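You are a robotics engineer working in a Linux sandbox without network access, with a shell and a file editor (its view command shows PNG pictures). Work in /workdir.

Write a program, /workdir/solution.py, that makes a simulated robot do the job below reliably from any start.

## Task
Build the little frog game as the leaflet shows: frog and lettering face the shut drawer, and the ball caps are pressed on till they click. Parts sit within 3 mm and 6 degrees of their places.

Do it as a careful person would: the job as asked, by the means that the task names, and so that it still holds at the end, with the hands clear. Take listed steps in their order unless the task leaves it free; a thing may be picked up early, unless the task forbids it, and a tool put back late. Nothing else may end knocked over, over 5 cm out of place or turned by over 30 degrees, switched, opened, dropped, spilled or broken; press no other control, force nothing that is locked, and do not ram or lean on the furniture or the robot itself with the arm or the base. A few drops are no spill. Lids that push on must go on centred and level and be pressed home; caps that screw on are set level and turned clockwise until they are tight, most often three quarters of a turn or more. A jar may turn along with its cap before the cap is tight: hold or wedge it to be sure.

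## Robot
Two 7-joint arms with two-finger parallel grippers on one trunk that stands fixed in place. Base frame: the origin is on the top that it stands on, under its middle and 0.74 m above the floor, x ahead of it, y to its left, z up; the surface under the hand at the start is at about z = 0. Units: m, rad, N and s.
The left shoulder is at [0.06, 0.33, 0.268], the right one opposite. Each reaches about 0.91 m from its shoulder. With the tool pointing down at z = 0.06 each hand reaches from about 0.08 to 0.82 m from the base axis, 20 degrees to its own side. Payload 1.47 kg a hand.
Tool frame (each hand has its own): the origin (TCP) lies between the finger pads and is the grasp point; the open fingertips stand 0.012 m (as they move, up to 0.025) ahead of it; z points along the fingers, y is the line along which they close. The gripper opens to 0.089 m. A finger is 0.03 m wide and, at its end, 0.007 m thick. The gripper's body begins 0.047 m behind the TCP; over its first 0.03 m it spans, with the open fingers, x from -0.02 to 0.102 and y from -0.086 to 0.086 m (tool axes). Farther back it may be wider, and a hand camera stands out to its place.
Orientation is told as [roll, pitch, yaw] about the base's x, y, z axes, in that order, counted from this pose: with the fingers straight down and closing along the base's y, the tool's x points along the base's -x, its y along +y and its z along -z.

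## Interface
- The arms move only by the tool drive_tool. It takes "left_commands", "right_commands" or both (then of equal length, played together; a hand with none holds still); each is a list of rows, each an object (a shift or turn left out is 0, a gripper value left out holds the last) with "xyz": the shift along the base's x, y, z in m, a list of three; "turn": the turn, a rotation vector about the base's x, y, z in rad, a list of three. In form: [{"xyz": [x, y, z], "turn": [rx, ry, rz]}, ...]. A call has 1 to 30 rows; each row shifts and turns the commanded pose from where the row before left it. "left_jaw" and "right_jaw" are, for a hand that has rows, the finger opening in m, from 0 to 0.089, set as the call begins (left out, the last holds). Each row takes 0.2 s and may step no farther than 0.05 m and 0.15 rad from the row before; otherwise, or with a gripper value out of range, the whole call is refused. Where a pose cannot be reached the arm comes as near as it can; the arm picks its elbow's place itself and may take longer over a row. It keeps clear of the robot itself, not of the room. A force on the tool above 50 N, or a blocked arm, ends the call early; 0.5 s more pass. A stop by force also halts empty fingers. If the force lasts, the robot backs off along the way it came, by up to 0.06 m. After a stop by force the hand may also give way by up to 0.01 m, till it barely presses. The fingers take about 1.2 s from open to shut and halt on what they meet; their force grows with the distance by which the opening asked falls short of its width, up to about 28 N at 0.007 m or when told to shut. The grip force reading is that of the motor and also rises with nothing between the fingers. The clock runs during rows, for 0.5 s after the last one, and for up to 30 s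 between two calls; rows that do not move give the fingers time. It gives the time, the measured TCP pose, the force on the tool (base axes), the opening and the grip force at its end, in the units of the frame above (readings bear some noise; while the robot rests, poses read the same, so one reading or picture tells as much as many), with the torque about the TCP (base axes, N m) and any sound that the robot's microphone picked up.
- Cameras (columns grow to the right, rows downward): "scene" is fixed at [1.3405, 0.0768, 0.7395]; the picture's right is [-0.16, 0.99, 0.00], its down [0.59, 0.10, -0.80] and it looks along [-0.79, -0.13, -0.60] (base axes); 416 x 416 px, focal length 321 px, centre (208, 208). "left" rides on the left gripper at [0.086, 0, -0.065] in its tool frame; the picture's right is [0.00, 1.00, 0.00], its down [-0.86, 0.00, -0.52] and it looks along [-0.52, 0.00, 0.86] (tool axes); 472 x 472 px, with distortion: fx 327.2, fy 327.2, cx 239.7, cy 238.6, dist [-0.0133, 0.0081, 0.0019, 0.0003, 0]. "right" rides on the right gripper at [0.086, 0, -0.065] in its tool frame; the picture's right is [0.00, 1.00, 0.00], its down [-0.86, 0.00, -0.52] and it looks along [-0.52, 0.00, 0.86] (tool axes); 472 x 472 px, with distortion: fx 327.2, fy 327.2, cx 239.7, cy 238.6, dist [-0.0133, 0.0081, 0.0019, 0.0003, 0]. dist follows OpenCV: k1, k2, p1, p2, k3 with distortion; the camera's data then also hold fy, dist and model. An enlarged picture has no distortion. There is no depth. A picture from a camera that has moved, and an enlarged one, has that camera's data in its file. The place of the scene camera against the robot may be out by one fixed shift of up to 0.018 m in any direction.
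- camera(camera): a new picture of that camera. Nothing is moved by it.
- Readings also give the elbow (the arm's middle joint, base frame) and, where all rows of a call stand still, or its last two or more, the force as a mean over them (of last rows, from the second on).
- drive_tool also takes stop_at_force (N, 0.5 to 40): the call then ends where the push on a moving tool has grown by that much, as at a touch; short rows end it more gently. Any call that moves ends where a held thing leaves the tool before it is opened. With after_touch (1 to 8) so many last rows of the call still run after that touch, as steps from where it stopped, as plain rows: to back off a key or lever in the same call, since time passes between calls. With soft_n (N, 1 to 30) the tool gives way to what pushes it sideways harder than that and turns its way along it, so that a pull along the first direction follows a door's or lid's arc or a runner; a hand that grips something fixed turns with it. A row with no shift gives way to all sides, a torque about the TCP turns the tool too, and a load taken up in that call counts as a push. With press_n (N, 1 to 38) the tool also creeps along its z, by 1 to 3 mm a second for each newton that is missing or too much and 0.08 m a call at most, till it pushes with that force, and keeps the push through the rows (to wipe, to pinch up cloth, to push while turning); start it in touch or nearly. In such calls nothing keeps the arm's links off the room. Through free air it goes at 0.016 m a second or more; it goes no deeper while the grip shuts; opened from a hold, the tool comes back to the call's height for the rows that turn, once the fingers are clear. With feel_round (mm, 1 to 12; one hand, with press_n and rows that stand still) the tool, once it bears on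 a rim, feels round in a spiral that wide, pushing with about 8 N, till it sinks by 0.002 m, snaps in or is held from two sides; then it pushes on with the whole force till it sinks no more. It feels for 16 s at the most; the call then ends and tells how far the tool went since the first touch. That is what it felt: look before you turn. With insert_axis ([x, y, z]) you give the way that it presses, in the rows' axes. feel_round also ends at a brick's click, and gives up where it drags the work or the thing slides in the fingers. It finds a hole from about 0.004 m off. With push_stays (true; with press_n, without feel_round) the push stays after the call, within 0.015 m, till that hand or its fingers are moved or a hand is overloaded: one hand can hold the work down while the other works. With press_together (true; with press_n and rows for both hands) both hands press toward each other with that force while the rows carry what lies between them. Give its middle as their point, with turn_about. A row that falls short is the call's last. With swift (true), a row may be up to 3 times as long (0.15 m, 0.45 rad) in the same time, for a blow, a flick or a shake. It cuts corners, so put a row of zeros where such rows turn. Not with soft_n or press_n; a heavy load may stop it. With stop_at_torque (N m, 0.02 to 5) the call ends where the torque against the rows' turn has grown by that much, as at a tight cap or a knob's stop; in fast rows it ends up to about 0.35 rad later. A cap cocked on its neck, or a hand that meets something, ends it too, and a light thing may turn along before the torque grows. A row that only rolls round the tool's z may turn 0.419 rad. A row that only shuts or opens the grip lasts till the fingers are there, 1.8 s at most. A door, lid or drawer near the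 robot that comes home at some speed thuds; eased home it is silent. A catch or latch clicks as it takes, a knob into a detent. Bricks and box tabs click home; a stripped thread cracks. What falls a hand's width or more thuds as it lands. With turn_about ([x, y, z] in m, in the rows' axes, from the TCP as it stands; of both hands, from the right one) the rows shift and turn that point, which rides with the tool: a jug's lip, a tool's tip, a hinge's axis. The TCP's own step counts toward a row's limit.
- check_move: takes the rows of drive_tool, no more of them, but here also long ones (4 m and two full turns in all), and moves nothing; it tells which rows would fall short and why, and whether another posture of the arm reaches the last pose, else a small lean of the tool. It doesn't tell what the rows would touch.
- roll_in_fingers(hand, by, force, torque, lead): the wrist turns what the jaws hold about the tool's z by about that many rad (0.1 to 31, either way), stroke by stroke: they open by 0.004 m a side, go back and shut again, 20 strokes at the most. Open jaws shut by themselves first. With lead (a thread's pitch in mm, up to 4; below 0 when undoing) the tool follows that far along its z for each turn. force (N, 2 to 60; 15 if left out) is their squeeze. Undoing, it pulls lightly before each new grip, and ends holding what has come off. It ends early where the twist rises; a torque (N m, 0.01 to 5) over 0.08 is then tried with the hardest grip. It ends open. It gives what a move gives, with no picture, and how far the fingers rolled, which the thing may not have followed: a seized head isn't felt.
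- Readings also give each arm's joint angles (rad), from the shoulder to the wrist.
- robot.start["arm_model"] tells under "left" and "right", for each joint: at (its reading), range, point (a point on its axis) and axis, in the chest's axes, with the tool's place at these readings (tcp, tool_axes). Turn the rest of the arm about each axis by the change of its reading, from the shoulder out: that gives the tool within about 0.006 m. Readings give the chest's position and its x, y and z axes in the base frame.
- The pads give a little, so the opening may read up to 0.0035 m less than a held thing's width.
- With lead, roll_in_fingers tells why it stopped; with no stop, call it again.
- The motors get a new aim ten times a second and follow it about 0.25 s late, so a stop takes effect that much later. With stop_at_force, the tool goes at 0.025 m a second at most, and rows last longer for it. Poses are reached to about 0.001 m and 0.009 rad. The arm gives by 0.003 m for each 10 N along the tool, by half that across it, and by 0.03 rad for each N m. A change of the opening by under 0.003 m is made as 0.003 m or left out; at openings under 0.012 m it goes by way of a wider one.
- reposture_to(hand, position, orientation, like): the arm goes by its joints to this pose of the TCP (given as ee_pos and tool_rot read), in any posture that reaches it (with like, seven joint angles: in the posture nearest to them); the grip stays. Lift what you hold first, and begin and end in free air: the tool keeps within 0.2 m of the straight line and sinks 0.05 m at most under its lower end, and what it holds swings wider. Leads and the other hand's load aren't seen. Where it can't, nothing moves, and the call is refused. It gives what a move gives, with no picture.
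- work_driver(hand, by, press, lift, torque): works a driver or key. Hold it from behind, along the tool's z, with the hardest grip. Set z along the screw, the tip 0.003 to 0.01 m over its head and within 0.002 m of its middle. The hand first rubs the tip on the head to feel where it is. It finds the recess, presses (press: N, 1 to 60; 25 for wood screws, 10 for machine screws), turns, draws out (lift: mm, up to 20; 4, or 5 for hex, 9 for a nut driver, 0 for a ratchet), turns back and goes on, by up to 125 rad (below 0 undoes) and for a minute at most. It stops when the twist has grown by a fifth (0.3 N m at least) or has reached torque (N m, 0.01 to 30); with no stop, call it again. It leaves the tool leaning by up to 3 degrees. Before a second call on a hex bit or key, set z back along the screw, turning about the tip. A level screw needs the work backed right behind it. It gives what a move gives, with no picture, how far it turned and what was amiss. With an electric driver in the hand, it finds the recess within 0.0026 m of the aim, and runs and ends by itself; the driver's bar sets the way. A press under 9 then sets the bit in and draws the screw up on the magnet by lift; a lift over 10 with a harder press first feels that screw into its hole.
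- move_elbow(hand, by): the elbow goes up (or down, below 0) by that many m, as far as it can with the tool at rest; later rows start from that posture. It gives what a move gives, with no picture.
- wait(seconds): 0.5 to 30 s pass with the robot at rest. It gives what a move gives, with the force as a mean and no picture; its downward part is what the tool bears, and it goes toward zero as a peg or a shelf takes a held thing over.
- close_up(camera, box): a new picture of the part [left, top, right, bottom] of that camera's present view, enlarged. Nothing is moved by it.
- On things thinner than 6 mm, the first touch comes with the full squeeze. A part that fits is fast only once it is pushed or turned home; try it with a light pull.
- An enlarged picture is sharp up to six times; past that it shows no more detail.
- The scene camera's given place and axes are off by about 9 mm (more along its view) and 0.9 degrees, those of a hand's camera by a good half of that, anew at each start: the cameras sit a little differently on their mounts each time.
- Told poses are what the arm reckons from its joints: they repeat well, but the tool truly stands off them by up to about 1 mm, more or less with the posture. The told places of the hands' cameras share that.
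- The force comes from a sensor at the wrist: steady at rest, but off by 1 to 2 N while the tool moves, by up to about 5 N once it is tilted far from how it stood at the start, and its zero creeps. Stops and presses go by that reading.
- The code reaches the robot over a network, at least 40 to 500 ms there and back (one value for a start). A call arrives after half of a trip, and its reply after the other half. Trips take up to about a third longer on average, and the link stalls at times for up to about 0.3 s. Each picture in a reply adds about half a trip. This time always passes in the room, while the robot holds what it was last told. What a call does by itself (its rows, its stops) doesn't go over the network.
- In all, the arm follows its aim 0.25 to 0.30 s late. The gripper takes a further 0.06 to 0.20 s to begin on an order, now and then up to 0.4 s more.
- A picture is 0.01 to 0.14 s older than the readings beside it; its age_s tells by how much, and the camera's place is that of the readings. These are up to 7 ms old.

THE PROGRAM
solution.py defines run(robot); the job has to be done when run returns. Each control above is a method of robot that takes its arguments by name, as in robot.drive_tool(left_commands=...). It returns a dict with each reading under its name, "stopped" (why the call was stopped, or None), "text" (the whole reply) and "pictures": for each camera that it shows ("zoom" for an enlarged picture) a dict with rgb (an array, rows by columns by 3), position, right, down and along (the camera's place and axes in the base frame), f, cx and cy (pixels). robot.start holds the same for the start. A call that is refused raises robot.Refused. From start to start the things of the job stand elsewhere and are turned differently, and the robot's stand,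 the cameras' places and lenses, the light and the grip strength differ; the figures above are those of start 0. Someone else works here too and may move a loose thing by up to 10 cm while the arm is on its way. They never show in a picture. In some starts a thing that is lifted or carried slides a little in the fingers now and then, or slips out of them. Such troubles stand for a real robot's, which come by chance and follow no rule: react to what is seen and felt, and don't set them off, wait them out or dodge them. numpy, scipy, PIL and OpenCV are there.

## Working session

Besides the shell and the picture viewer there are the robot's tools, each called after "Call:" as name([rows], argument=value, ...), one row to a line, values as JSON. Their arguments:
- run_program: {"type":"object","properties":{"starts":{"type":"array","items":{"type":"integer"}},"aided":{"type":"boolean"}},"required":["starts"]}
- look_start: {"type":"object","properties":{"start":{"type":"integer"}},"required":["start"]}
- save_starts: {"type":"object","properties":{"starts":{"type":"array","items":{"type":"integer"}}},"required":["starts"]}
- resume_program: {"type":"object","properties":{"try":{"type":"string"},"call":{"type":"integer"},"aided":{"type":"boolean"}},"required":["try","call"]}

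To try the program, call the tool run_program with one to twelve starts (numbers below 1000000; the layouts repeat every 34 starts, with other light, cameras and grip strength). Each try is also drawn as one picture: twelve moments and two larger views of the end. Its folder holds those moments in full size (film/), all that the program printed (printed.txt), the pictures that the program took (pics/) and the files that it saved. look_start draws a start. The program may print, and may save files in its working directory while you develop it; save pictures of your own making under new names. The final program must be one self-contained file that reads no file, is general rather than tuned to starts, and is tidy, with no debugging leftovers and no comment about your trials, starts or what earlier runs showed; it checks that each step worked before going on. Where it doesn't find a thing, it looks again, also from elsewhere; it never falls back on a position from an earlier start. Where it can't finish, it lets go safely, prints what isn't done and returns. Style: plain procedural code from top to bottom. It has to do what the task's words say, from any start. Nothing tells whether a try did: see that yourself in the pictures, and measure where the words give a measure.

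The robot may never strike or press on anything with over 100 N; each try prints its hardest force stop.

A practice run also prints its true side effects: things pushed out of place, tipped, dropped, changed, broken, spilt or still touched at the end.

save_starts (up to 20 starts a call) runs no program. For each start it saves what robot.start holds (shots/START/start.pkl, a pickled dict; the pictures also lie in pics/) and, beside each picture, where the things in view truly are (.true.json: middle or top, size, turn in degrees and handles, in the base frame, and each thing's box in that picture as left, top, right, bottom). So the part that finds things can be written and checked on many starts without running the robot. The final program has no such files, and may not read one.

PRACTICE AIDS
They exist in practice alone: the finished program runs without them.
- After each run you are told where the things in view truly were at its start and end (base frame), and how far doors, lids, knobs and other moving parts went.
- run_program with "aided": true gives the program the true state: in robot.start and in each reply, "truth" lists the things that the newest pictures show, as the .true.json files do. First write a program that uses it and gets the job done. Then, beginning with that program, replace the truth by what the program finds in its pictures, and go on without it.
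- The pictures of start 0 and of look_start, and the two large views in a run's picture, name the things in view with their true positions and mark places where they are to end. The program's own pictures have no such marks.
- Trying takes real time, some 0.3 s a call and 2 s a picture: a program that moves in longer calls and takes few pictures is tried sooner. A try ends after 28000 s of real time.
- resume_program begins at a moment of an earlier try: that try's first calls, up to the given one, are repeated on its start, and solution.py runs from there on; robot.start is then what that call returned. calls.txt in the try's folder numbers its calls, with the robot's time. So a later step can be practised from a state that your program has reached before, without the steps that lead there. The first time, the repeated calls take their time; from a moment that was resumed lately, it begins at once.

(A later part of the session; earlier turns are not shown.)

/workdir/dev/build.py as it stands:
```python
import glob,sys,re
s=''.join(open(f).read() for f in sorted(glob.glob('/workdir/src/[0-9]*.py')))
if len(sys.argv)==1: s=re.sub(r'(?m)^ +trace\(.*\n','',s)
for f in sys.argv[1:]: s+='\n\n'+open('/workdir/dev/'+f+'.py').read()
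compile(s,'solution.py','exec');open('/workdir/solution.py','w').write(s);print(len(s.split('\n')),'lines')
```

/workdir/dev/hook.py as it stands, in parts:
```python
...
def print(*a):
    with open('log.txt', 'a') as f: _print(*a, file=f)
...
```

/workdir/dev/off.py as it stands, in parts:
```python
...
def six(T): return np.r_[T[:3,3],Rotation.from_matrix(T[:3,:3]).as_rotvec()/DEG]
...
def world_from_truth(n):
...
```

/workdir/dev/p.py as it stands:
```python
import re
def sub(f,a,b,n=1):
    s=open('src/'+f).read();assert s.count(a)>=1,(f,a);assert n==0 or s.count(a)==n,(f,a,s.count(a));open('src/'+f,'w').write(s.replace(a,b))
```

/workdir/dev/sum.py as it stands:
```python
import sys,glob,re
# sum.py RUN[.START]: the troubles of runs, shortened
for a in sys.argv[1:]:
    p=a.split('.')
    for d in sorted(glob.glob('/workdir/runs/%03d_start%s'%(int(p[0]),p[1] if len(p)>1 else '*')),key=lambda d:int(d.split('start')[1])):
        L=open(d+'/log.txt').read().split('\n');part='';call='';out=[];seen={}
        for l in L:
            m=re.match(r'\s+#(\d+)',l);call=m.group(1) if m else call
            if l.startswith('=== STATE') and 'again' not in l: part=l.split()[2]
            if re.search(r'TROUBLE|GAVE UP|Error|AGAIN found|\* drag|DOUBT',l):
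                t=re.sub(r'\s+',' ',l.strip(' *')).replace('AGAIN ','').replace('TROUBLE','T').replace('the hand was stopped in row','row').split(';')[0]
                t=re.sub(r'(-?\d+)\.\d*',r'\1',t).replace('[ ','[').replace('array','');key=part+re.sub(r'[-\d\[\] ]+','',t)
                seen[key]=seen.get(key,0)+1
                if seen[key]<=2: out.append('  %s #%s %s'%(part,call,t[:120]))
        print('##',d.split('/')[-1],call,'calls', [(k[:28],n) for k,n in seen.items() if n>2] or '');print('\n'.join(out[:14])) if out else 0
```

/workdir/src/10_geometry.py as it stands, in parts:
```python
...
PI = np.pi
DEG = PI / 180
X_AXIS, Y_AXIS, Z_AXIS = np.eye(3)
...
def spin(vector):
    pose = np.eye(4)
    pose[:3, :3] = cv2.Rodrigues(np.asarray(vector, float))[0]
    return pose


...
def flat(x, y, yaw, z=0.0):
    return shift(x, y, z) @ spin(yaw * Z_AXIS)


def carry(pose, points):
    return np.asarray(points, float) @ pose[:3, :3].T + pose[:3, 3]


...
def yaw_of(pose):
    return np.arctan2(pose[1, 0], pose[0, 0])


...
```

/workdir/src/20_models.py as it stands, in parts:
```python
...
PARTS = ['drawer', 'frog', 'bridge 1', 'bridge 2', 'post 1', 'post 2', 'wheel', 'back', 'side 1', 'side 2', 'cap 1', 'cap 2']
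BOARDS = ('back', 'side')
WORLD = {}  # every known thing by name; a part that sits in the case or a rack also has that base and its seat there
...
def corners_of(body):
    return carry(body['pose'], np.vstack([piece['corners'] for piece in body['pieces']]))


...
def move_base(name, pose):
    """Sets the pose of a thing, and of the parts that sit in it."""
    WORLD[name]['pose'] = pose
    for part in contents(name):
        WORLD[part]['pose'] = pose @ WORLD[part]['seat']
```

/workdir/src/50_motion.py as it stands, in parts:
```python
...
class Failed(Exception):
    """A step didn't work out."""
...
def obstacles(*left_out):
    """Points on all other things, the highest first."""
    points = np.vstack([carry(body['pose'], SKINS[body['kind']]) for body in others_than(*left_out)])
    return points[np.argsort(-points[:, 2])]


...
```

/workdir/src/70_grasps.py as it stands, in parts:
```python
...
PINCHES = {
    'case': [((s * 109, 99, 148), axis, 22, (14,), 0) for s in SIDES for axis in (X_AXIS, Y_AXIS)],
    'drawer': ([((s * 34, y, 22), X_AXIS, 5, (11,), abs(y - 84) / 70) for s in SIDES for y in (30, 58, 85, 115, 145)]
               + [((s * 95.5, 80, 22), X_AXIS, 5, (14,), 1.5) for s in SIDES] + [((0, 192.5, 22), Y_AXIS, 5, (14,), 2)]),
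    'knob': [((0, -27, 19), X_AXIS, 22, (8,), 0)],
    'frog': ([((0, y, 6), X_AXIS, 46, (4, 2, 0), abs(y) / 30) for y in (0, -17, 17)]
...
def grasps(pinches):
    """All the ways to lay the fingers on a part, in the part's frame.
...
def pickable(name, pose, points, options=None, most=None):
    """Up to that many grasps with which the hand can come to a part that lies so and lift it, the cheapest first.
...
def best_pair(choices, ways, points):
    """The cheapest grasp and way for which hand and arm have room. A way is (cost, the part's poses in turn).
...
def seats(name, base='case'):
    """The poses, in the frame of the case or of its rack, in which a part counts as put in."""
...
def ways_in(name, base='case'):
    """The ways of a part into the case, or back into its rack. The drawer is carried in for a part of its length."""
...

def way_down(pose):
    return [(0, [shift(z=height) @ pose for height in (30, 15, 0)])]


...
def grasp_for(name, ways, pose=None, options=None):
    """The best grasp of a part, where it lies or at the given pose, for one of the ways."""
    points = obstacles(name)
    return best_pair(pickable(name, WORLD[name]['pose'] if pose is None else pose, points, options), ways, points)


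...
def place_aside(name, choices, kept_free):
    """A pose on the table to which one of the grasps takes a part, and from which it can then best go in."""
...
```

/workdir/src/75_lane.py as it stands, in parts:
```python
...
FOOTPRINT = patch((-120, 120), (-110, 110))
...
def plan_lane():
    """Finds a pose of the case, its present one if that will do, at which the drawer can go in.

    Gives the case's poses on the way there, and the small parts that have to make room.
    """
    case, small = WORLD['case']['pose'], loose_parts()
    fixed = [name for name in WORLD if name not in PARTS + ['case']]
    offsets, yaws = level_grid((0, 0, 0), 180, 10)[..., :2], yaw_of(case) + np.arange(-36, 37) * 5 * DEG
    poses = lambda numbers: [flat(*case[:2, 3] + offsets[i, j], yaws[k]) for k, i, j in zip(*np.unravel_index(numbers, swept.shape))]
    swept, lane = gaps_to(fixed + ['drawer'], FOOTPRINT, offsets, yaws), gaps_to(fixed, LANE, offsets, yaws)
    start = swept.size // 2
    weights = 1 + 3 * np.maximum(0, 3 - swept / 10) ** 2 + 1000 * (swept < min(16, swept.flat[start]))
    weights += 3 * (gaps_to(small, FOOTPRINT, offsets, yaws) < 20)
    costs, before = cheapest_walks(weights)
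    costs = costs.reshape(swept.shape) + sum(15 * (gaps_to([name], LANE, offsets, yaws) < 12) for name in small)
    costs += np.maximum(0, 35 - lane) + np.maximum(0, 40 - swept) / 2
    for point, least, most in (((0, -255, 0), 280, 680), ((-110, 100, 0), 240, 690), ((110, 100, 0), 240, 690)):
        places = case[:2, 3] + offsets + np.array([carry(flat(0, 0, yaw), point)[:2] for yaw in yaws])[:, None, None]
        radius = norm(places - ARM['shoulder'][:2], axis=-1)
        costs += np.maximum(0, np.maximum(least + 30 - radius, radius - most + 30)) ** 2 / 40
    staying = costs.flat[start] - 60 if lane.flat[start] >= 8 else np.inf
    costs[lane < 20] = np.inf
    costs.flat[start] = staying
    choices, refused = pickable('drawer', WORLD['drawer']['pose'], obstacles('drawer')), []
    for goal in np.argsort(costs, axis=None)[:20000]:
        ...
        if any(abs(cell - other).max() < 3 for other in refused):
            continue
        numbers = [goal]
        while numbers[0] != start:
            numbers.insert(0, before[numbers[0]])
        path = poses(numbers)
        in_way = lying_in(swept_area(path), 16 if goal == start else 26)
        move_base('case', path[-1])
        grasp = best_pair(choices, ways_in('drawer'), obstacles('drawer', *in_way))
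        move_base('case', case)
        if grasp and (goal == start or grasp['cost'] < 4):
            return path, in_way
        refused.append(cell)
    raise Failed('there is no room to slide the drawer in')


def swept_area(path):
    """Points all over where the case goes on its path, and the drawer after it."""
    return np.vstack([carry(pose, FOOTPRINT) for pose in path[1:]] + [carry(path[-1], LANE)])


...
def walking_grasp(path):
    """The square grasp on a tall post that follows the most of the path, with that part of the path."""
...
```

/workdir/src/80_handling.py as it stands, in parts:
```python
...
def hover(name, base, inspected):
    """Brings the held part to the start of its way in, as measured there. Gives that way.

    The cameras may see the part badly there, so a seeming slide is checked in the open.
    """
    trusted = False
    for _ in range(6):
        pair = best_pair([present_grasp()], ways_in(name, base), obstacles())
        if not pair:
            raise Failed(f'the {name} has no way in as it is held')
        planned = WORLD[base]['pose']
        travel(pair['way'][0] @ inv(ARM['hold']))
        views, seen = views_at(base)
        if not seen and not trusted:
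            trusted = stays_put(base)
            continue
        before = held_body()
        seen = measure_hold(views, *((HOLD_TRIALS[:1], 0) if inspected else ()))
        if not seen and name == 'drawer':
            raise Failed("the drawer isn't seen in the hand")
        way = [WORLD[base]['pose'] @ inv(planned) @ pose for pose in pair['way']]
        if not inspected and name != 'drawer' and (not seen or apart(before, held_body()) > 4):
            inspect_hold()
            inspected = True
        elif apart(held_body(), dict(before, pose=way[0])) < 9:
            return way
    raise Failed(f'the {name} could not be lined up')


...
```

```bash
cd /workdir; grep -n -v '^   #' runs/046_start440/log.txt | sed -n 1,60p | cut -c1-200; cat src/60_survey.py | sed -n '/^def stays_put/,/^def /p'
```

```text
27:  * LENS [ 86.3  -0.1 -64.7] [-0.2  1.2  0. ] [ 3.8  1.6  4.3 -0.1 -0.1  0.3]
28:=== STATE drawer call 26
29:  * lane 7 [ 24.8  58.2   0.    0.    0.  -15. ] ['frog']
30:  * grasp frog 0.04 [   0.     0.    25.2  127.3 -127.3    0. ] 60 None
35:  * confirm frog 0.81 0.72 [-0.7  0.5  0.   0.  -0.   0.5]
46:  * hold 1 0.6 [ 0.1  0.  -0.5  0.   0.1 -0. ]
48:  * follow [-0.3  0.4  0.7 -0.2  0.4 -0.4]
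52:  * grasp case -0.0 [ 109.   99.  159.   -0. -180.   -0.] 36 None
57:  * refit case right 0.32 140 [ 3.1  1.5  0.1  0.  -0.  -0.5]
58:  * AGAIN case
59:=== STATE again48 call 48
63:  * AGAIN found case [532.    3.    0.3   0.    0.  -49.3] moved [67.3 52.4]
66:  * refit case right 0.92 229 [-0.3 -0.1  0.2 -0.   0.  -0. ]
68:  * refit case right 0.94 229 [ 0.   0.   0.5 -0.   0.   0. ]
71:  * lane 1 [0. 0. 0. 0. 0. 0.] ['cap 2']
72:  * grasp cap 2 0.01 [  13.9    0.    18.  -127.3   -0.   127.3] 39 None
76:  * confirm cap 2 0.95 0.95 [ 0.   0.3  0.4  0.5 -0.   0. ]
84:  * hold 1 0.92 [ 0.  -0.   0.2 -0.   0.6  0. ]
86:  * follow [-0.  -0.6 -0.8  0.2 -0.2  0. ]
92:  * refit case right 0.93 230 [ 0.1 -0.3  0.2 -0.   0.  -0. ]
94:  * refit case right 0.93 230 [-0.   0.1  0.4 -0.   0.  -0. ]
97:  * lane 1 [-0.  0.  0.  0.  0.  0.] []
98:  * grasp drawer 0.79 [-34.   58.   35.6 127.3 127.3  -0. ] 19 None
102:  * confirm drawer 0.9 0.88 [ 3.5 -0.2  0.1 -0.   0.   0. ]
112:  * refit case scene 0.97 323 [-0.3  0.   0.2 -0.   0.1 -0. ]
113:  * hold 2 0.9 [-0.8  0.1 -0.3  0.7  0.1 -0.1]
116:  * follow [ 1.7  2.2  0.2 -0.1  0.1  0.1]
120:  * grasp drawer -0.0 [  0.  -27.   36.  127.3 127.3  -0. ] 36 None
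124:  * refit case right 0.0 0 [-0.  0.  0.  0.  0.  0.]
125:  * confirm drawer 0.91 [ 1.7  0.6  0.3 -0.2  0.   0.1]
129:  * shut [ 0.3  3.9  0.8  0.  -0.  -0.2]
132:  * refit case right 0.94 104 [ 0.3 -0.2  0.5 -0.1  0.   0. ]
133:  * seat drawer 1 0.93 70 [ 0.9  0.2  0.1 -0.1 -0.   0. ]
134:=== STATE frog call 100
135:  * grasp frog 0.5 [  0.    0.   29.2 127.3 127.3  -0. ] 60 None
139:  * confirm frog 0.91 0.92 [ 1.1 -1.3  0.   0.   0.  -0.3]
147:  * refit case right 0.96 261 [-0.1  0.1  0.4  0.   0.  -0. ]
149:  * refit case scene 0.98 280 [-0.7  0.   0.  -0.   0.  -0. ]
150:  * hold 2 0.79 [-0.1 -0.2 -1.   0.1 -0.3 -0. ]
152:  * follow [-0.3 -0.3  0.5 -0.1  0.3  0.1]
157:  * refit case right 0.96 233 [-0.2  0.2  0.6  0.   0.   0. ]
158:  * seat frog 1 0.85 176 [ 0.1 -0.1 -0.  -0.  -0.  -0.1]
159:=== STATE bridge1 call 116
160:  * grasp bridge 1 -0.0 [   0.     0.    55.9 -180.    -0.     0. ] 26 None
167:  * refit peg rack right 0.92 230 [ 0.5  0.2  0.  -0.  -0.   0.1]
168:  * confirm bridge 1 0.95 [ 0.1 -0.  -0.   0.   0.   0. ]
179:  * refit case right 0.97 274 [ 0.1  0.   0.9 -0.   0.  -0. ]
181:  * refit case scene 0.96 278 [-0.6 -0.1 -0.   0.  -0.  -0. ]
182:  * hold 2 0.81 [ 0.1 -0.1  1.   0.   0.4 -0. ]
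184:  * follow [ 0.8 -0.1  0.4 -0.1 -0.2 -0. ]
189:  * refit case right 0.97 248 [ 0.  -0.2  0.7 -0.1  0.  -0. ]
190:  * seat bridge 1 1 0.79 106 [ 0.7 -0.2 -0.   0.   0.   0.1]
191:=== STATE bridge2 call 138
192:  * grasp bridge 2 -0.0 [   0.     0.    55.9 -180.    -0.     0. ] 26 None
199:  * refit peg rack right 0.94 127 [ 0.1 -0.2 -0.2 -0.   0.  -0. ]
200:  * confirm bridge 2 0.94 [ 0.2  0.  -0.  -0.   0.   0. ]
209:  * refit case right 0.91 261 [ 0.1  0.1  0.7 -0.   0.   0. ]
211:  * refit case scene 0.95 290 [-0.7 -0.2 -0.  -0.   0.  -0. ]
212:  * hold 2 0.73 [ 0.1  0.  -0.1  0.2  0.  -0. ]
214:  * follow [-0.  -0.4 -0.9  0.   0.3 -0. ]
def stays_put(name):
    """Looks for a thing that wasn't seen; tells whether it is where it was after all."""
    middle = extent(WORLD[name])[0]
    find_again(name)
    return norm(extent(WORLD[name])[0] - middle) < 5


def find_again(name):
```

```bash
cd /workdir; cat dev/lanes.py; grep -h "AGAIN found case" runs/04[56]*/log.txt | cut -c1-120; grep -n "^PARTS\|^BOARDS\|^WORKPLACE" src/*.py; sed -n '/^def move_base/,/^def /p' src/*.py
```

```text
exec(open('/workdir/dev/off.py').read())
ims=[]
def plot(path,txt):
    im=np.full((380,380,3),255,np.uint8);P=lambda p:np.round(np.c_[(p[:,1]+750)/3.2,(p[:,0]+150)/3.2]).astype(np.int32)
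    for k,b in WORLD.items():
        for pc in b['pieces']: cv2.polylines(im,[cv2.convexHull(P(carry(b['pose'],pc['corners'])))],True,(0,0,0) if k!='case' else (0,150,0),1)
    for T in path[1:]: cv2.polylines(im,[cv2.convexHull(P(carry(T,FOOTPRINT)))],True,(255,200,120),1)
    if path:
        cv2.polylines(im,[cv2.convexHull(P(carry(path[-1],FOOTPRINT)))],True,(255,0,0),1);cv2.polylines(im,[cv2.convexHull(P(carry(path[-1],LANE)))],True,(0,0,255),1)
    cv2.putText(im,txt,(3,372),0,.42,(0,0,200),1);return im
for n in ([int(a) for a in sys.argv[1:]] or range(34)):
    world_from_truth(n);t=time.time();c=WORLD['case']['pose']
    try: path,inway=plan_lane()
    except Failed as e: print(n,e);ims.append(plot([],'%d FAIL'%n));continue
    g=walking_grasp(path) if len(path)>1 else None
    d=six(inv(c)@path[-1]);txt='%d: %d steps %.0fmm %.0fdeg %s'%(n,len(path)-1,norm(d[:2]),d[5],inway)
    ims.append(plot(path,txt));o=''
    for name in inway:
        p=place_aside(name,pickable(name,WORLD[name]['pose'],obstacles(name)),swept_area(path));o+=' aside %s'%(None if p is None else p[:2,3].round())
        if p is not None: WORLD[name]['pose']=p
    move_base('case',path[-1]);bad=[]
    for name in PARTS:
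        gg=grasp_for(name,ways_in(name))
        if not gg or gg['cost']>3: bad.append((name,gg and round(gg['cost'],1)))
        WORLD[name].update(base='case',seat=seats(name)[0]);move_base('case',path[-1])
    print(txt,'walk',g and g['worth'],o,bad,'%.1fs'%(time.time()-t),flush=True)
for k in range(0,len(ims),12): sheet(ims[k:k+12],4,'/tmp/l%d.png'%(k//12))
  * AGAIN found case [533.9   1.4   0.    0.   -0.  149.2] moved [55.6 -0.2]
  * AGAIN found case [532.    3.    0.3   0.    0.  -49.3] moved [67.3 52.4]
src/20_models.py:140:PARTS = ['drawer', 'frog', 'bridge 1', 'bridge 2', 'post 1', 'post 2', 'wheel', 'back', 'side 1', 'side 2', 'cap 1', 'cap 2']
src/20_models.py:141:BOARDS = ('back', 'side')
src/40_search.py:5:WORKPLACE = (450.0, -150.0)
def move_base(name, pose):
    """Sets the pose of a thing, and of the parts that sit in it."""
    WORLD[name]['pose'] = pose
    for part in contents(name):
        WORLD[part]['pose'] = pose @ WORLD[part]['seat']


# ---------------------------------------------------------------- seeing

MOUNT = {'right': np.eye(4), 'scene': np.eye(4)}  # where each camera truly is, seen from its told place
GREY = {}  # how a plain grey looks in each camera


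def told_eye(picture):
```

```bash
cd /workdir; export OMP_NUM_THREADS=1 OPENBLAS_NUM_THREADS=1; cp -r src backup/src_v3c; python - <<'E'
exec(open('dev/p.py').read())
sub('70_grasps.py', '''def way_down(pose):''', '''def boards_in_reach():
    """Whether the arm, with a plain grasp and some reach to spare, can bring each board to the case as that stands now."""
    for name in PARTS:
        if WORLD[name]['kind'] in BOARDS:
            pair = best_pair([dict(grasp, reserve=0.05) for grasp in grasps(PINCHES[WORLD[name]['kind']])], ways_in(name), obstacles(*PARTS))
            if not pair or pair['cost'] > 0.7:
                return False
    return True


def way_down(pose):''')
sub('75_lane.py', '''        grasp = best_pair(choices, ways_in('drawer'), obstacles('drawer', *in_way))
''', '''        grasp = boards_in_reach() and best_pair(choices, ways_in('drawer'), obstacles('drawer', *in_way))
''')
sub('75_lane.py', '''((110, 100, 0), 240, 690)):''', '''((110, 100, 0), 240, 690), ((0, 100, 0), 240, 660)):''')
sub('75_lane.py', '''at which the drawer can go in.''', '''at which the drawer and the boards can go in.''')
sub('80_handling.py', '''        if not pair:
            raise Failed(f'the {name} has no way in as it is held')''', '''        if not pair or (name == 'drawer' and not boards_in_reach()):
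            raise Failed(f'the {name} has no way in as it is held')''')
E
cat > dev/moved.py <<'E'
"""offline: case moved at random, plan_lane, then can every part go in? usage: moved.py seed count"""
exec(open('/workdir/dev/off.py').read())
trace=lambda *a:None
rng=np.random.default_rng(int(sys.argv[1]))
for _ in range(int(sys.argv[2])):
    n=rng.integers(34);world_from_truth(n);c=WORLD['case']['pose'];t=time.time()
    others=obstacles('case')[:,:2];tree=spatial.cKDTree(others)
    for k in range(200):
        a=rng.uniform(0,2*PI);d=rng.uniform(50,100);c2=flat(c[0,3]+d*np.cos(a),c[1,3]+d*np.sin(a),yaw_of(c)+rng.uniform(-15,15)*DEG)
        if tree.query(carry(c2,FOOTPRINT)[:,:2])[0].min()>15: break
    else: continue
    move_base('case',c2)
    try: path,inway=plan_lane()
    except Failed as e: print(n,six(c2)[[0,1,5]],e,flush=True);continue
    g=walking_grasp(path) if len(path)>1 else None
    d=six(inv(c2)@path[-1]);txt='%d %s: %d steps %.0fmm %.0fdeg %s'%(n,six(c2)[[0,1,5]].round(),len(path)-1,norm(d[:2]),d[5],inway);tp=time.time()-t
    for name in inway:
        p=place_aside(name,pickable(name,WORLD[name]['pose'],obstacles(name)),swept_area(path))
        if p is not None: WORLD[name]['pose']=p
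    move_base('case',path[-1]);bad=[]
    for name in PARTS:
        gg=grasp_for(name,ways_in(name));b=WORLD[name]
        if not gg and b['kind'] in BOARDS: gg=grasp_for(name,ways_in(name),b['pose']@spin(PI*Z_AXIS))
        if not gg and b['kind'] in('cap','frog','wheel'):
            p=place_aside(name,pickable(name,b['pose'],obstacles(name)),corners_of(WORLD['case']))
            gg=p is not None and grasp_for(name,ways_in(name),p)
        if not gg or gg['cost']>3.5: bad.append((name,gg and round(float(gg['cost']),1)))
        WORLD[name].update(base='case',seat=seats(name)[0]);move_base('case',path[-1])
    print(txt,'walk',g and int(g['worth'][0])-1,'BAD %s'%bad if bad else '','%.0fs'%tp,flush=True)
E
(timeout 560 python dev/moved.py 1 60 > /tmp/m1.txt 2>&1 &) ; timeout 560 python dev/moved.py 2 60 > /tmp/m2.txt 2>&1; cat /tmp/m1.txt /tmp/m2.txt | cut -c1-170
```

```text
16 [ 353. -100.  -43.]: 20 steps 81mm 100deg ['frog', 'cap 2'] walk 20  9s
17 [423. -56. -41.]: 6 steps 78mm 5deg [] walk 6  8s
17 [ 314. -124.  -42.]: 17 steps 208mm 5deg [] walk 17  8s
8 [ 406. -161.  136.]: 0 steps 0mm 0deg [] walk None  7s
29 [585. -42. 129.]: 13 steps 148mm -55deg ['frog'] walk 13  7s
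15 [ 388.  -70. -139.]: 16 steps 30mm -80deg ['frog'] walk 16  7s
19 [451. -61.  39.]: 0 steps 0mm 0deg ['cap 1', 'cap 2'] walk None  6s
17 [ 318. -177.  -18.]: 17 steps 240mm -20deg ['frog'] walk 17  7s
30 [ 402. -115. -145.]: 12 steps 22mm -60deg [] walk 12  7s
5 [477. -24. 120.]: 12 steps 64mm -60deg ['frog', 'wheel'] walk 12  7s
25 [ 330. -196.  126.]: 6 steps 72mm 5deg ['frog'] walk 6  7s
6 [461. -58. 125.]: 7 steps 81mm 15deg ['frog', 'wheel'] walk 7  7s
28 [ 417. -124.   70.]: 0 steps 0mm 0deg [] walk None  7s
8 [ 318. -190.  135.]: 7 steps 81mm -5deg ['frog'] walk 7  8s
26 [462. -15. 102.]: 6 steps 67mm -25deg [] walk 6  8s
20 [ 576. -118.  -27.]: 13 steps 36mm 60deg ['frog', 'cap 1', 'cap 2'] walk 13  7s
26 [478. -17. 119.]: 8 steps 86mm -40deg [] walk 8  8s
20 [580. -25. -31.]: 12 steps 91mm 60deg ['cap 1', 'cap 2'] walk 12  6s
12 [385. -68. -45.]: 10 steps 122mm -10deg ['frog'] walk 10  7s
3 [500. -48. 121.]: 14 steps 30mm -70deg ['frog', 'wheel', 'cap 1'] walk 14  6s
2 [415. -24.  44.]: 0 steps 0mm 0deg ['cap 2'] walk None  6s
15 [ 481.   -4. -137.]: 17 steps 135mm -80deg ['frog'] walk 17  7s
28 [510. -45.  74.]: 4 steps 22mm -20deg [] walk 4  7s
22 [ 470. -140. -157.]: 9 steps 51mm -45deg ['wheel'] walk 9  7s
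```

```bash
cd /workdir; pkill -f moved.py; python dev/build.py hook full
```

```text
2379 lines
```

Call:
run_program(starts=[440,446,447,448,449,450,451,452,453,454,455,456])

```text
start 440: the program ran to its end; ended at 1338 s after 517 calls; force stops 0; side effects: none; picture: runs/047_start440/film.png
truly, at the start (base frame, m): game case middle [0.465, -0.05, 0.089], turned -48.0 degrees; back board middle [0.138, 0.074, 0.07], turned 135.0 degrees; side board middle [0.173, 0.11, 0.053], turned 135.0 degrees; side board middle [0.209, 0.145, 0.053], turned 135.0 degrees; frog middle [0.357, -0.185, 0.033], turned 135.0 degrees; mill post middle [0.368, 0.163, 0.03], turned 135.0 degrees; bridge middle [0.283, 0.247, 0.033], turned -135.0 degrees; mill post middle [0.332, 0.198, 0.03], turned 135.0 degrees; bridge middle [0.23, 0.301, 0.033], turned -135.0 degrees; mill wheel middle [0.581, -0.211, 0.015], turned -19.0 degrees; score drawer middle [0.796, -0.308, 0.019], turned -46.0 degrees; ball cap middle [0.4, -0.294, 0.013], turned 120.0 degrees; ball cap middle [0.495, -0.314, 0.013], turned -27.0 degrees; leaflet middle [0.412, -0.527, 0.133], turned 138.0 degrees
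truly, at the end (base frame, m): game case middle [0.509, -0.058, 0.089], turned 21.0 degrees; back board middle [0.475, 0.034, 0.124], turned 21.0 degrees; side board middle [0.408, -0.096, 0.107], turned 111.0 degrees; side board middle [0.612, -0.02, 0.107], turned 111.0 degrees; frog middle [0.51, -0.059, 0.091], turned 21.0 degrees; mill post middle [0.507, -0.127, 0.072], turned 21.0 degrees; bridge middle [0.445, -0.081, 0.075], turned -160.0 degrees; mill post middle [0.556, -0.109, 0.072], turned -159.0 degrees; bridge middle [0.573, -0.032, 0.075], turned -160.0 degrees; mill wheel middle [0.532, -0.117, 0.088], turned -159.0 degrees; score drawer middle [0.52, -0.085, 0.027], turned 21.0 degrees; ball cap middle [0.371, -0.003, 0.186], turned 141.0 degrees; ball cap middle [0.577, 0.074, 0.186], turned 170.0 degrees

start 446: the program ran to its end; ended at 869 s after 341 calls; force stops 0; side effects: none; picture: runs/047_start446/film.png
truly, at the start (base frame, m): game case middle [0.405, -0.056, 0.089], turned 74.0 degrees; back board middle [0.138, 0.074, 0.07], turned 135.0 degrees; side board middle [0.173, 0.11, 0.053], turned 135.0 degrees; side board middle [0.209, 0.145, 0.053], turned 135.0 degrees; frog middle [0.485, -0.328, 0.033], turned 80.0 degrees; mill post middle [0.368, 0.163, 0.03], turned 135.0 degrees; bridge middle [0.283, 0.247, 0.033], turned -135.0 degrees; mill post middle [0.332, 0.198, 0.03], turned 135.0 degrees; bridge middle [0.23, 0.301, 0.033], turned -135.0 degrees; mill wheel middle [0.576, -0.437, 0.015], turned -79.0 degrees; score drawer middle [0.733, -0.313, 0.019], turned 126.0 degrees; ball cap middle [0.694, -0.059, 0.013], turned -32.0 degrees; ball cap middle [0.6, -0.165, 0.013], turned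 99.0 degrees; leaflet middle [0.388, -0.504, 0.133], turned 143.0 degrees
truly, at the end (base frame, m): game case middle [0.405, -0.056, 0.089], turned 74.0 degrees; back board middle [0.31, -0.028, 0.124], turned 74.0 degrees; side board middle [0.376, -0.16, 0.107], turned 164.0 degrees; side board middle [0.435, 0.049, 0.107], turned 164.0 degrees; frog middle [0.407, -0.056, 0.091], turned 74.0 degrees; mill post middle [0.46, -0.098, 0.072], turned -106.0 degrees; bridge middle [0.384, -0.12, 0.075], turned -106.0 degrees; mill post middle [0.474, -0.048, 0.072], turned 74.0 degrees; bridge middle [0.422, 0.011, 0.075], turned -106.0 degrees; mill wheel middle [0.467, -0.073, 0.088], turned 74.0 degrees; score drawer middle [0.432, -0.064, 0.027], turned 74.0 degrees; ball cap middle [0.34, 0.078, 0.186], turned 132.0 degrees; ball cap middle [0.279, -0.134, 0.186], turned -66.0 degrees

start 447: the program ran to its end; ended at 838 s after 322 calls; force stops 0; side effects: none; picture: runs/047_start447/film.png
truly, at the start (base frame, m): game case middle [0.442, -0.063, 0.089], turned 130.0 degrees; back board middle [0.138, 0.074, 0.07], turned 135.0 degrees; side board middle [0.173, 0.11, 0.053], turned 135.0 degrees; side board middle [0.209, 0.145, 0.053], turned 135.0 degrees; frog middle [0.348, -0.223, 0.033], turned 28.0 degrees; mill post middle [0.368, 0.163, 0.03], turned 135.0 degrees; bridge middle [0.283, 0.247, 0.033], turned -135.0 degrees; mill post middle [0.332, 0.198, 0.03], turned 135.0 degrees; bridge middle [0.23, 0.301, 0.033], turned -135.0 degrees; mill wheel middle [0.654, -0.03, 0.015], turned -122.0 degrees; score drawer middle [0.636, -0.275, 0.019], turned -32.0 degrees; ball cap middle [0.716, -0.439,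 0.013], turned -31.0 degrees; ball cap middle [0.822, -0.333, 0.013], turned -93.0 degrees
truly, at the end (base frame, m): game case middle [0.409, -0.1, 0.089], turned 143.0 degrees; back board middle [0.349, -0.178, 0.124], turned 142.0 degrees; side board middle [0.495, -0.165, 0.107], turned -128.0 degrees; side board middle [0.322, -0.033, 0.107], turned -128.0 degrees; frog middle [0.409, -0.099, 0.091], turned 143.0 degrees; mill post middle [0.469, -0.065, 0.072], turned -37.0 degrees; bridge middle [0.462, -0.142, 0.075], turned 143.0 degrees; mill post middle [0.427, -0.033, 0.072], turned 142.0 degrees; bridge middle [0.354, -0.06, 0.075], turned 142.0 degrees; mill wheel middle [0.449, -0.049, 0.088], turned 142.0 degrees; score drawer middle [0.425, -0.076, 0.027], turned 143.0 degrees; ball cap middle [0.436, -0.246, 0.186], turned -64.0 degrees; ball cap middle [0.261, -0.112, 0.186], turned -175.0 degrees

start 448: the program ran to its end; ended at 898 s after 358 calls; force stops 0; side effects: none; picture: runs/047_start448/film.png
truly, at the start (base frame, m): game case middle [0.437, -0.011, 0.089], turned 137.0 degrees; back board middle [0.138, 0.074, 0.07], turned 135.0 degrees; side board middle [0.173, 0.11, 0.053], turned 135.0 degrees; side board middle [0.209, 0.145, 0.053], turned 135.0 degrees; frog middle [0.651, -0.033, 0.033], turned 140.0 degrees; mill post middle [0.368, 0.163, 0.03], turned 135.0 degrees; bridge middle [0.283, 0.247, 0.033], turned -135.0 degrees; mill post middle [0.332, 0.198, 0.03], turned 135.0 degrees; bridge middle [0.23, 0.301, 0.033], turned -135.0 degrees; mill wheel middle [0.304, -0.196, 0.015], turned 74.0 degrees; score drawer middle [0.713, -0.189, 0.019], turned 135.0 degrees; ball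 cap middle [0.524, -0.364, 0.013], turned 67.0 degrees; ball cap middle [0.483, -0.254, 0.013], turned -164.0 degrees; leaflet middle [0.411, -0.53, 0.133], turned 144.0 degrees
truly, at the end (base frame, m): game case middle [0.39, -0.089, 0.089], turned 135.0 degrees; back board middle [0.322, -0.159, 0.124], turned 135.0 degrees; side board middle [0.469, -0.165, 0.107], turned -134.0 degrees; side board middle [0.313, -0.012, 0.107], turned -134.0 degrees; frog middle [0.391, -0.089, 0.091], turned 136.0 degrees; mill post middle [0.454, -0.061, 0.072], turned 136.0 degrees; bridge middle [0.438, -0.138, 0.075], turned -44.0 degrees; mill post middle [0.416, -0.025, 0.072], turned 136.0 degrees; bridge middle [0.34, -0.042, 0.075], turned -45.0 degrees; mill wheel middle [0.436, -0.043, 0.088], turned -44.0 degrees; score drawer middle [0.41, -0.068, 0.027], turned 135.0 degrees; ball cap middle [0.399, -0.237, 0.186], turned -89.0 degrees; ball cap middle [0.242, -0.083, 0.186], turned -166.0 degrees

start 449: the program ran to its end; ended at 813 s after 327 calls; force stops 0; side effects: none; picture: runs/047_start449/film.png
truly, at the start (base frame, m): game case middle [0.428, -0.102, 0.089], turned 135.0 degrees; back board middle [0.138, 0.074, 0.07], turned 135.0 degrees; side board middle [0.173, 0.11, 0.053], turned 135.0 degrees; side board middle [0.209, 0.145, 0.053], turned 135.0 degrees; frog middle [0.49, 0.091, 0.033], turned 10.0 degrees; mill post middle [0.368, 0.163, 0.03], turned 135.0 degrees; bridge middle [0.283, 0.247, 0.033], turned -135.0 degrees; mill post middle [0.332, 0.198, 0.03], turned 135.0 degrees; bridge middle [0.23, 0.301, 0.033], turned -135.0 degrees; mill wheel middle [0.441, -0.333, 0.015], turned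 32.0 degrees; score drawer middle [0.68, -0.219, 0.019], turned 135.0 degrees; ball cap middle [0.559, -0.413, 0.013], turned 81.0 degrees; ball cap middle [0.808, -0.377, 0.013], turned -138.0 degrees; leaflet middle [0.372, -0.52, 0.133], turned 128.0 degrees
truly, at the end (base frame, m): game case middle [0.427, -0.102, 0.089], turned 135.0 degrees; back board middle [0.358, -0.172, 0.124], turned 135.0 degrees; side board middle [0.505, -0.179, 0.107], turned -135.0 degrees; side board middle [0.35, -0.025, 0.107], turned -135.0 degrees; frog middle [0.428, -0.102, 0.091], turned 135.0 degrees; mill post middle [0.491, -0.075, 0.072], turned 135.0 degrees; bridge middle [0.475, -0.151, 0.075], turned 135.0 degrees; mill post middle [0.454, -0.038, 0.072], turned 135.0 degrees; bridge middle [0.378, -0.055, 0.075], turned 135.0 degrees; mill wheel middle [0.473, -0.057, 0.088], turned -45.0 degrees; score drawer middle [0.448, -0.082, 0.027], turned 135.0 degrees; ball cap middle [0.435, -0.251, 0.186], turned -90.0 degrees; ball cap middle [0.279, -0.095, 0.186], turned -179.0 degrees

start 450: the program ran to its end; ended at 1447 s after 562 calls; force stops 0; side effects: none; picture: runs/047_start450/film.png
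truly, at the start (base frame, m): game case middle [0.361, -0.135, 0.089], turned 135.0 degrees; back board middle [0.138, 0.004, 0.07], turned 135.0 degrees; side board middle [0.173, 0.039, 0.053], turned 135.0 degrees; side board middle [0.209, 0.074, 0.053], turned 135.0 degrees; frog middle [0.389, -0.379, 0.033], turned -7.0 degrees; mill post middle [0.368, 0.092, 0.03], turned 135.0 degrees; bridge middle [0.283, 0.177, 0.033], turned -135.0 degrees; mill post middle [0.332, 0.127, 0.03], turned 135.0 degrees; bridge middle [0.23, 0.23, 0.033], turned -135.0 degrees; mill wheel middle [0.827, -0.349, 0.015], turned 40.0 degrees; score drawer middle [0.645, -0.283, 0.019], turned -136.0 degrees; ball cap middle [0.51, -0.538, 0.013], turned 79.0 degrees; ball cap middle [0.52, -0.458, 0.013], turned 112.0 degrees; leaflet middle [0.346, -0.572, 0.133], turned 136.0 degrees
truly, at the end (base frame, m): game case middle [0.361, -0.135, 0.089], turned 135.0 degrees; back board middle [0.138, 0.004, 0.07], turned 135.0 degrees; side board middle [0.173, 0.039, 0.053], turned 135.0 degrees; side board middle [0.209, 0.074, 0.053], turned 135.0 degrees; frog middle [0.362, -0.134, 0.091], turned 135.0 degrees; mill post middle [0.424, -0.108, 0.072], turned 135.0 degrees; bridge middle [0.408, -0.185, 0.075], turned 135.0 degrees; bridge middle [0.311, -0.089, 0.075], turned 135.0 degrees; mill wheel middle [0.827, -0.349, 0.015], turned 40.0 degrees; score drawer middle [0.527, 0.031, 0.019], turned 135.0 degrees; ball cap middle [0.51, -0.538, 0.013], turned 79.0 degrees; ball cap middle [0.52, -0.458, 0.013], turned 112.0 degrees; leaflet middle [0.346, -0.572, 0.133], turned 136.0 degrees
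gave up post 2

start 451: the program ran to its end; ended at 735 s after 279 calls; force stops 0; side effects: none; picture: runs/047_start451/film.png
truly, at the start (base frame, m): game case middle [0.455, -0.073, 0.089], turned 26.0 degrees; back board middle [0.138, 0.004, 0.07], turned 135.0 degrees; side board middle [0.173, 0.039, 0.053], turned 135.0 degrees; side board middle [0.209, 0.074, 0.053], turned 135.0 degrees; frog middle [0.611, -0.524, 0.033], turned 24.0 degrees; mill post middle [0.368, 0.092, 0.03], turned 135.0 degrees; bridge middle [0.283, 0.177, 0.033], turned -135.0 degrees; mill post middle [0.332, 0.127, 0.03], turned 135.0 degrees; bridge middle [0.23, 0.23, 0.033], turned -135.0 degrees; mill wheel middle [0.534, -0.365, 0.015], turned 19.0 degrees; score drawer middle [0.78, -0.342, 0.019], turned -59.0 degrees; ball cap middle [0.672, -0.576, 0.013], turned 35.0 degrees; ball cap middle [0.392, -0.281, 0.013], turned 91.0 degrees; leaflet middle [0.365, -0.555, 0.133], turned 124.0 degrees
truly, at the end (base frame, m): game case middle [0.455, -0.073, 0.089], turned 26.0 degrees; back board middle [0.412, 0.015, 0.124], turned 26.0 degrees; side board middle [0.358, -0.122, 0.107], turned 116.0 degrees; side board middle [0.553, -0.025, 0.107], turned 116.0 degrees; frog middle [0.456, -0.074, 0.091], turned 27.0 degrees; mill post middle [0.46, -0.143, 0.072], turned -154.0 degrees; bridge middle [0.393, -0.101, 0.075], turned -154.0 degrees; mill post middle [0.506, -0.12, 0.072], turned -154.0 degrees; bridge middle [0.515, -0.042, 0.075], turned -154.0 degrees; mill wheel middle [0.484, -0.131, 0.088], turned -154.0 degrees; score drawer middle [0.468, -0.099, 0.027], turned 26.0 degrees; ball cap middle [0.51, 0.065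, 0.186], turned 129.0 degrees; ball cap middle [0.312, -0.032, 0.186], turned -169.0 degrees

start 452: the program ran to its end; ended at 1138 s after 405 calls; force stops 0; side effects: none; picture: runs/047_start452/film.png
truly, at the start (base frame, m): game case middle [0.441, -0.046, 0.089], turned -111.0 degrees; back board middle [0.138, 0.074, 0.07], turned 135.0 degrees; side board middle [0.173, 0.11, 0.053], turned 135.0 degrees; side board middle [0.209, 0.145, 0.053], turned 135.0 degrees; frog middle [0.342, -0.234, 0.033], turned -140.0 degrees; mill post middle [0.368, 0.163, 0.03], turned 135.0 degrees; bridge middle [0.283, 0.247, 0.033], turned -135.0 degrees; mill post middle [0.332, 0.198, 0.03], turned 135.0 degrees; bridge middle [0.23, 0.301, 0.033], turned -135.0 degrees; mill wheel middle [0.633, -0.14, 0.015], turned -149.0 degrees; score drawer middle [0.738, -0.361, 0.019], turned 136.0 degrees; ball cap middle [0.581, -0.293, 0.013], turned 6.0 degrees; ball cap middle [0.527, -0.235, 0.013], turned -101.0 degrees
truly, at the end (base frame, m): game case middle [0.439, -0.109, 0.089], turned 154.0 degrees; back board middle [0.397, -0.198, 0.124], turned 154.0 degrees; side board middle [0.538, -0.155, 0.107], turned -115.0 degrees; side board middle [0.342, -0.062, 0.107], turned -116.0 degrees; frog middle [0.44, -0.108, 0.091], turned 154.0 degrees; mill post middle [0.491, -0.062, 0.072], turned -26.0 degrees; bridge middle [0.499, -0.139, 0.075], turned 154.0 degrees; mill post middle [0.443, -0.039, 0.072], turned 154.0 degrees; bridge middle [0.377, -0.081, 0.075], turned 155.0 degrees; mill wheel middle [0.468, -0.051, 0.088], turned 155.0 degrees; score drawer middle [0.451, -0.083, 0.027], turned 154.0 degrees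; ball cap middle [0.297, -0.151, 0.186], turned 168.0 degrees; ball cap middle [0.495, -0.246, 0.186], turned -82.0 degrees

start 453: the program ran to its end; ended at 846 s after 323 calls; force stops 0; side effects: none; picture: runs/047_start453/film.png
truly, at the start (base frame, m): game case middle [0.506, -0.077, 0.089], turned 92.0 degrees; back board middle [0.138, 0.074, 0.07], turned 135.0 degrees; side board middle [0.173, 0.11, 0.053], turned 135.0 degrees; side board middle [0.209, 0.145, 0.053], turned 135.0 degrees; frog middle [0.242, -0.149, 0.033], turned -101.0 degrees; mill post middle [0.368, 0.163, 0.03], turned 135.0 degrees; bridge middle [0.283, 0.247, 0.033], turned -135.0 degrees; mill post middle [0.332, 0.198, 0.03], turned 135.0 degrees; bridge middle [0.23, 0.301, 0.033], turned -135.0 degrees; mill wheel middle [0.608, -0.448, 0.015], turned -85.0 degrees; score drawer middle [0.724, -0.287, 0.019], turned 51.0 degrees; ball cap middle [0.472, -0.411, 0.013], turned -117.0 degrees; ball cap middle [0.54, -0.336, 0.013], turned -135.0 degrees; leaflet middle [0.399, -0.539, 0.133], turned 135.0 degrees
truly, at the end (base frame, m): game case middle [0.467, -0.073, 0.089], turned 71.0 degrees; back board middle [0.374, -0.04, 0.124], turned 71.0 degrees; side board middle [0.431, -0.176, 0.107], turned 161.0 degrees; side board middle [0.503, 0.03, 0.107], turned 160.0 degrees; frog middle [0.468, -0.073, 0.091], turned 71.0 degrees; mill post middle [0.519, -0.118, 0.072], turned 71.0 degrees; bridge middle [0.442, -0.136, 0.075], turned 71.0 degrees; mill post middle [0.536, -0.07, 0.072], turned 71.0 degrees; bridge middle [0.488, -0.008, 0.075], turned -109.0 degrees; mill wheel middle [0.527, -0.094, 0.088], turned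 71.0 degrees; score drawer middle [0.493, -0.082, 0.027], turned 71.0 degrees; ball cap middle [0.336, -0.144, 0.186], turned 161.0 degrees; ball cap middle [0.409, 0.064, 0.186], turned 130.0 degrees

start 454: the program ran to its end; ended at 925 s after 358 calls; force stops 0; side effects: none; picture: runs/047_start454/film.png
truly, at the start (base frame, m): game case middle [0.329, -0.09, 0.089], turned -47.0 degrees; back board middle [0.138, 0.074, 0.07], turned 135.0 degrees; side board middle [0.173, 0.11, 0.053], turned 135.0 degrees; side board middle [0.209, 0.145, 0.053], turned 135.0 degrees; frog middle [0.513, -0.188, 0.033], turned -86.0 degrees; mill post middle [0.368, 0.163, 0.03], turned 135.0 degrees; bridge middle [0.283, 0.247, 0.033], turned -135.0 degrees; mill post middle [0.332, 0.198, 0.03], turned 135.0 degrees; bridge middle [0.23, 0.301, 0.033], turned -135.0 degrees; mill wheel middle [0.591, -0.428, 0.015], turned -11.0 degrees; score drawer middle [0.738, -0.311, 0.019], turned 120.0 degrees; ball cap middle [0.415, -0.325, 0.013], turned 121.0 degrees; ball cap middle [0.44, -0.257, 0.013], turned -44.0 degrees; leaflet middle [0.409, -0.519, 0.133], turned 139.0 degrees
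truly, at the end (base frame, m): game case middle [0.488, -0.006, 0.089], turned -56.0 degrees; back board middle [0.571, 0.049, 0.124], turned -56.0 degrees; side board middle [0.429, 0.085, 0.107], turned 33.0 degrees; side board middle [0.549, -0.098, 0.107], turned 34.0 degrees; frog middle [0.488, -0.006, 0.091], turned -57.0 degrees; mill post middle [0.421, -0.02, 0.072], turned 124.0 degrees; bridge middle [0.453, 0.052, 0.075], turned 124.0 degrees; mill post middle [0.45, -0.063, 0.072], turned 124.0 degrees; bridge middle [0.528, -0.061, 0.075], turned 124.0 degrees; mill wheel middle [0.435, -0.042, 0.088], turned -56.0 degrees; score drawer middle [0.464, -0.021, 0.027], turned -56.0 degrees; ball cap middle [0.511, 0.141, 0.186], turned 143.0 degrees; ball cap middle [0.632, -0.043, 0.186], turned -82.0 degrees

start 455: the program ran to its end; ended at 922 s after 375 calls; force stops 0; side effects: none; picture: runs/047_start455/film.png
truly, at the start (base frame, m): game case middle [0.443, -0.154, 0.089], turned 37.0 degrees; back board middle [0.138, 0.004, 0.07], turned 135.0 degrees; side board middle [0.173, 0.039, 0.053], turned 135.0 degrees; side board middle [0.209, 0.074, 0.053], turned 135.0 degrees; frog middle [0.506, -0.416, 0.033], turned 46.0 degrees; mill post middle [0.368, 0.092, 0.03], turned 135.0 degrees; bridge middle [0.283, 0.177, 0.033], turned -135.0 degrees; mill post middle [0.332, 0.127, 0.03], turned 135.0 degrees; bridge middle [0.23, 0.23, 0.033], turned -135.0 degrees; mill wheel middle [0.726, -0.542, 0.015], turned -146.0 degrees; score drawer middle [0.686, -0.272, 0.019], turned 135.0 degrees; ball cap middle [0.762, -0.434, 0.013], turned 96.0 degrees; ball cap middle [0.634, -0.501, 0.013], turned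 52.0 degrees; leaflet middle [0.321, -0.552, 0.133], turned 129.0 degrees
truly, at the end (base frame, m): game case middle [0.443, -0.154, 0.089], turned 37.0 degrees; back board middle [0.384, -0.074, 0.124], turned 37.0 degrees; side board middle [0.356, -0.22, 0.107], turned 127.0 degrees; side board middle [0.53, -0.088, 0.107], turned 127.0 degrees; frog middle [0.444, -0.154, 0.091], turned 37.0 degrees; mill post middle [0.461, -0.221, 0.072], turned -143.0 degrees; bridge middle [0.388, -0.193, 0.075], turned -144.0 degrees; mill post middle [0.503, -0.19, 0.072], turned 37.0 degrees; bridge middle [0.497, -0.112, 0.075], turned -143.0 degrees; mill wheel middle [0.482, -0.206, 0.088], turned -144.0 degrees; score drawer middle [0.46, -0.178, 0.027], turned 37.0 degrees; ball cap middle [0.472, -0.008, 0.186], turned 82.0 degrees; ball cap middle [0.295, -0.14, 0.186], turned 172.0 degrees

start 456: the program ran to its end; ended at 885 s after 356 calls; force stops 0; side effects: none; picture: runs/047_start456/film.png
truly, at the start (base frame, m): game case middle [0.391, -0.149, 0.089], turned -65.0 degrees; back board middle [0.138, 0.004, 0.07], turned 135.0 degrees; side board middle [0.173, 0.039, 0.053], turned 135.0 degrees; side board middle [0.209, 0.074, 0.053], turned 135.0 degrees; frog middle [0.459, -0.373, 0.033], turned 176.0 degrees; mill post middle [0.368, 0.092, 0.03], turned 135.0 degrees; bridge middle [0.283, 0.177, 0.033], turned -135.0 degrees; mill post middle [0.332, 0.127, 0.03], turned 135.0 degrees; bridge middle [0.23, 0.23, 0.033], turned -135.0 degrees; mill wheel middle [0.568, -0.397, 0.015], turned 147.0 degrees; score drawer middle [0.704, -0.282, 0.019], turned 139.0 degrees; ball cap middle [0.534, -0.475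, 0.013], turned -153.0 degrees; ball cap middle [0.612, -0.554, 0.013], turned 167.0 degrees; leaflet middle [0.435, -0.593, 0.133], turned 136.0 degrees
truly, at the end (base frame, m): game case middle [0.499, -0.04, 0.089], turned -43.0 degrees; back board middle [0.567, 0.033, 0.124], turned -43.0 degrees; side board middle [0.419, 0.034, 0.107], turned 47.0 degrees; side board middle [0.58, -0.114, 0.107], turned 47.0 degrees; frog middle [0.498, -0.04, 0.091], turned -43.0 degrees; mill post middle [0.437, -0.068, 0.072], turned 137.0 degrees; bridge middle [0.451, 0.008, 0.075], turned 137.0 degrees; mill post middle [0.475, -0.104, 0.072], turned -43.0 degrees; bridge middle [0.55, -0.084, 0.075], turned 137.0 degrees; mill wheel middle [0.456, -0.087, 0.088], turned -43.0 degrees; score drawer middle [0.481, -0.061, 0.027], turned -43.0 degrees; ball cap middle [0.487, 0.108, 0.186], turned 134.0 degrees; ball cap middle [0.648, -0.041, 0.186], turned -73.0 degrees
```

```bash
cd /workdir; python dev/sum.py 47 | cut -c1-200 | head -80
```

```text
## 047_start440 517 calls [('cap2Tthecaphasnowayinasitish', 3)]
  drawer #41 found frog [270 -142 0 0 -0 131] moved [-82 43]
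  wheel #298 T the wheel has no way in as it is held
  wheel #302 T there is no place for the wheel
  wheel #320 found wheel [554 -329 14 0 0 0] moved [0 0]
  cap2 #428 T the cap 2 has no way in as it is held
  cap2 #451 T the cap 2 has no way in as it is held
## 047_start446 341 calls 
  cap2 #297 T the cap 2 has no way in as it is held
## 047_start447 322 calls 
## 047_start448 358 calls 
## 047_start449 327 calls 
  frog #80 T row 18 (right hand): the held thing left the tool
  frog #92 found frog [578 -226 -0 -0 -0 83] moved [26 -42]
  bridge2 #136 T row 8 (right hand): the held thing left the tool
  bridge2 #148 found bridge 2 [305 225 25 -0 0 22] moved [-25 34]
## 047_start450 562 calls 
  drawer #36 T row 6 (right hand): the held thing left the tool
  drawer #42 found drawer [579 -227 0 -0 -0 -139] moved [-25 -46]
  post2 #155 T row 7 (right hand): the held thing left the tool
  post2 #253 found post 2 [292 -26 19 -96 8 -62] moved [-90 -15]
  post2 #397 T the post 2 was not found again
  post2 #418 found drawer [586 86 0 0 -0 134] moved [-0 -0]
  post2 #561 T the post 2 was not found again
  post2 #562 GAVE UP post 2 the post 2 was not found again []
## 047_start451 279 calls 
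  back #191 DOUBT back
## 047_start452 405 calls 
  drawer #127 T the drawer slipped from the fingers
  drawer #132 found drawer [795 -300 -0 0 0 135] moved [2 0]
## 047_start453 323 calls 
## 047_start454 358 calls 
## 047_start455 375 calls [('frogfoundfrogmoved', 4)]
  frog #88 T row 5 (right hand): the held thing left the tool
  frog #100 found frog [553 -488 24 11 96 -7] moved [3 -121]
  frog #129 found frog [667 -311 -1 -0 0 89 ] moved [-4 -1]
  frog #137 T row 7 (right hand): the held thing left the tool
## 047_start456 356 calls 
  drawer #82 found case [498 -40 0 0 0 -42] moved [0 -0 ]
  drawer #96 DOUBT drawer
  drawer #107 found drawer [349 -199 0 0 0 -43] moved [-73 -78]
  drawer #107 T the drawer isn't in its place
  drawer #115 found case [498 -40 0 -0 0 -42] moved [0 -0]
  drawer #126 DOUBT drawer
  drawer #134 T the drawer isn't in its place
```

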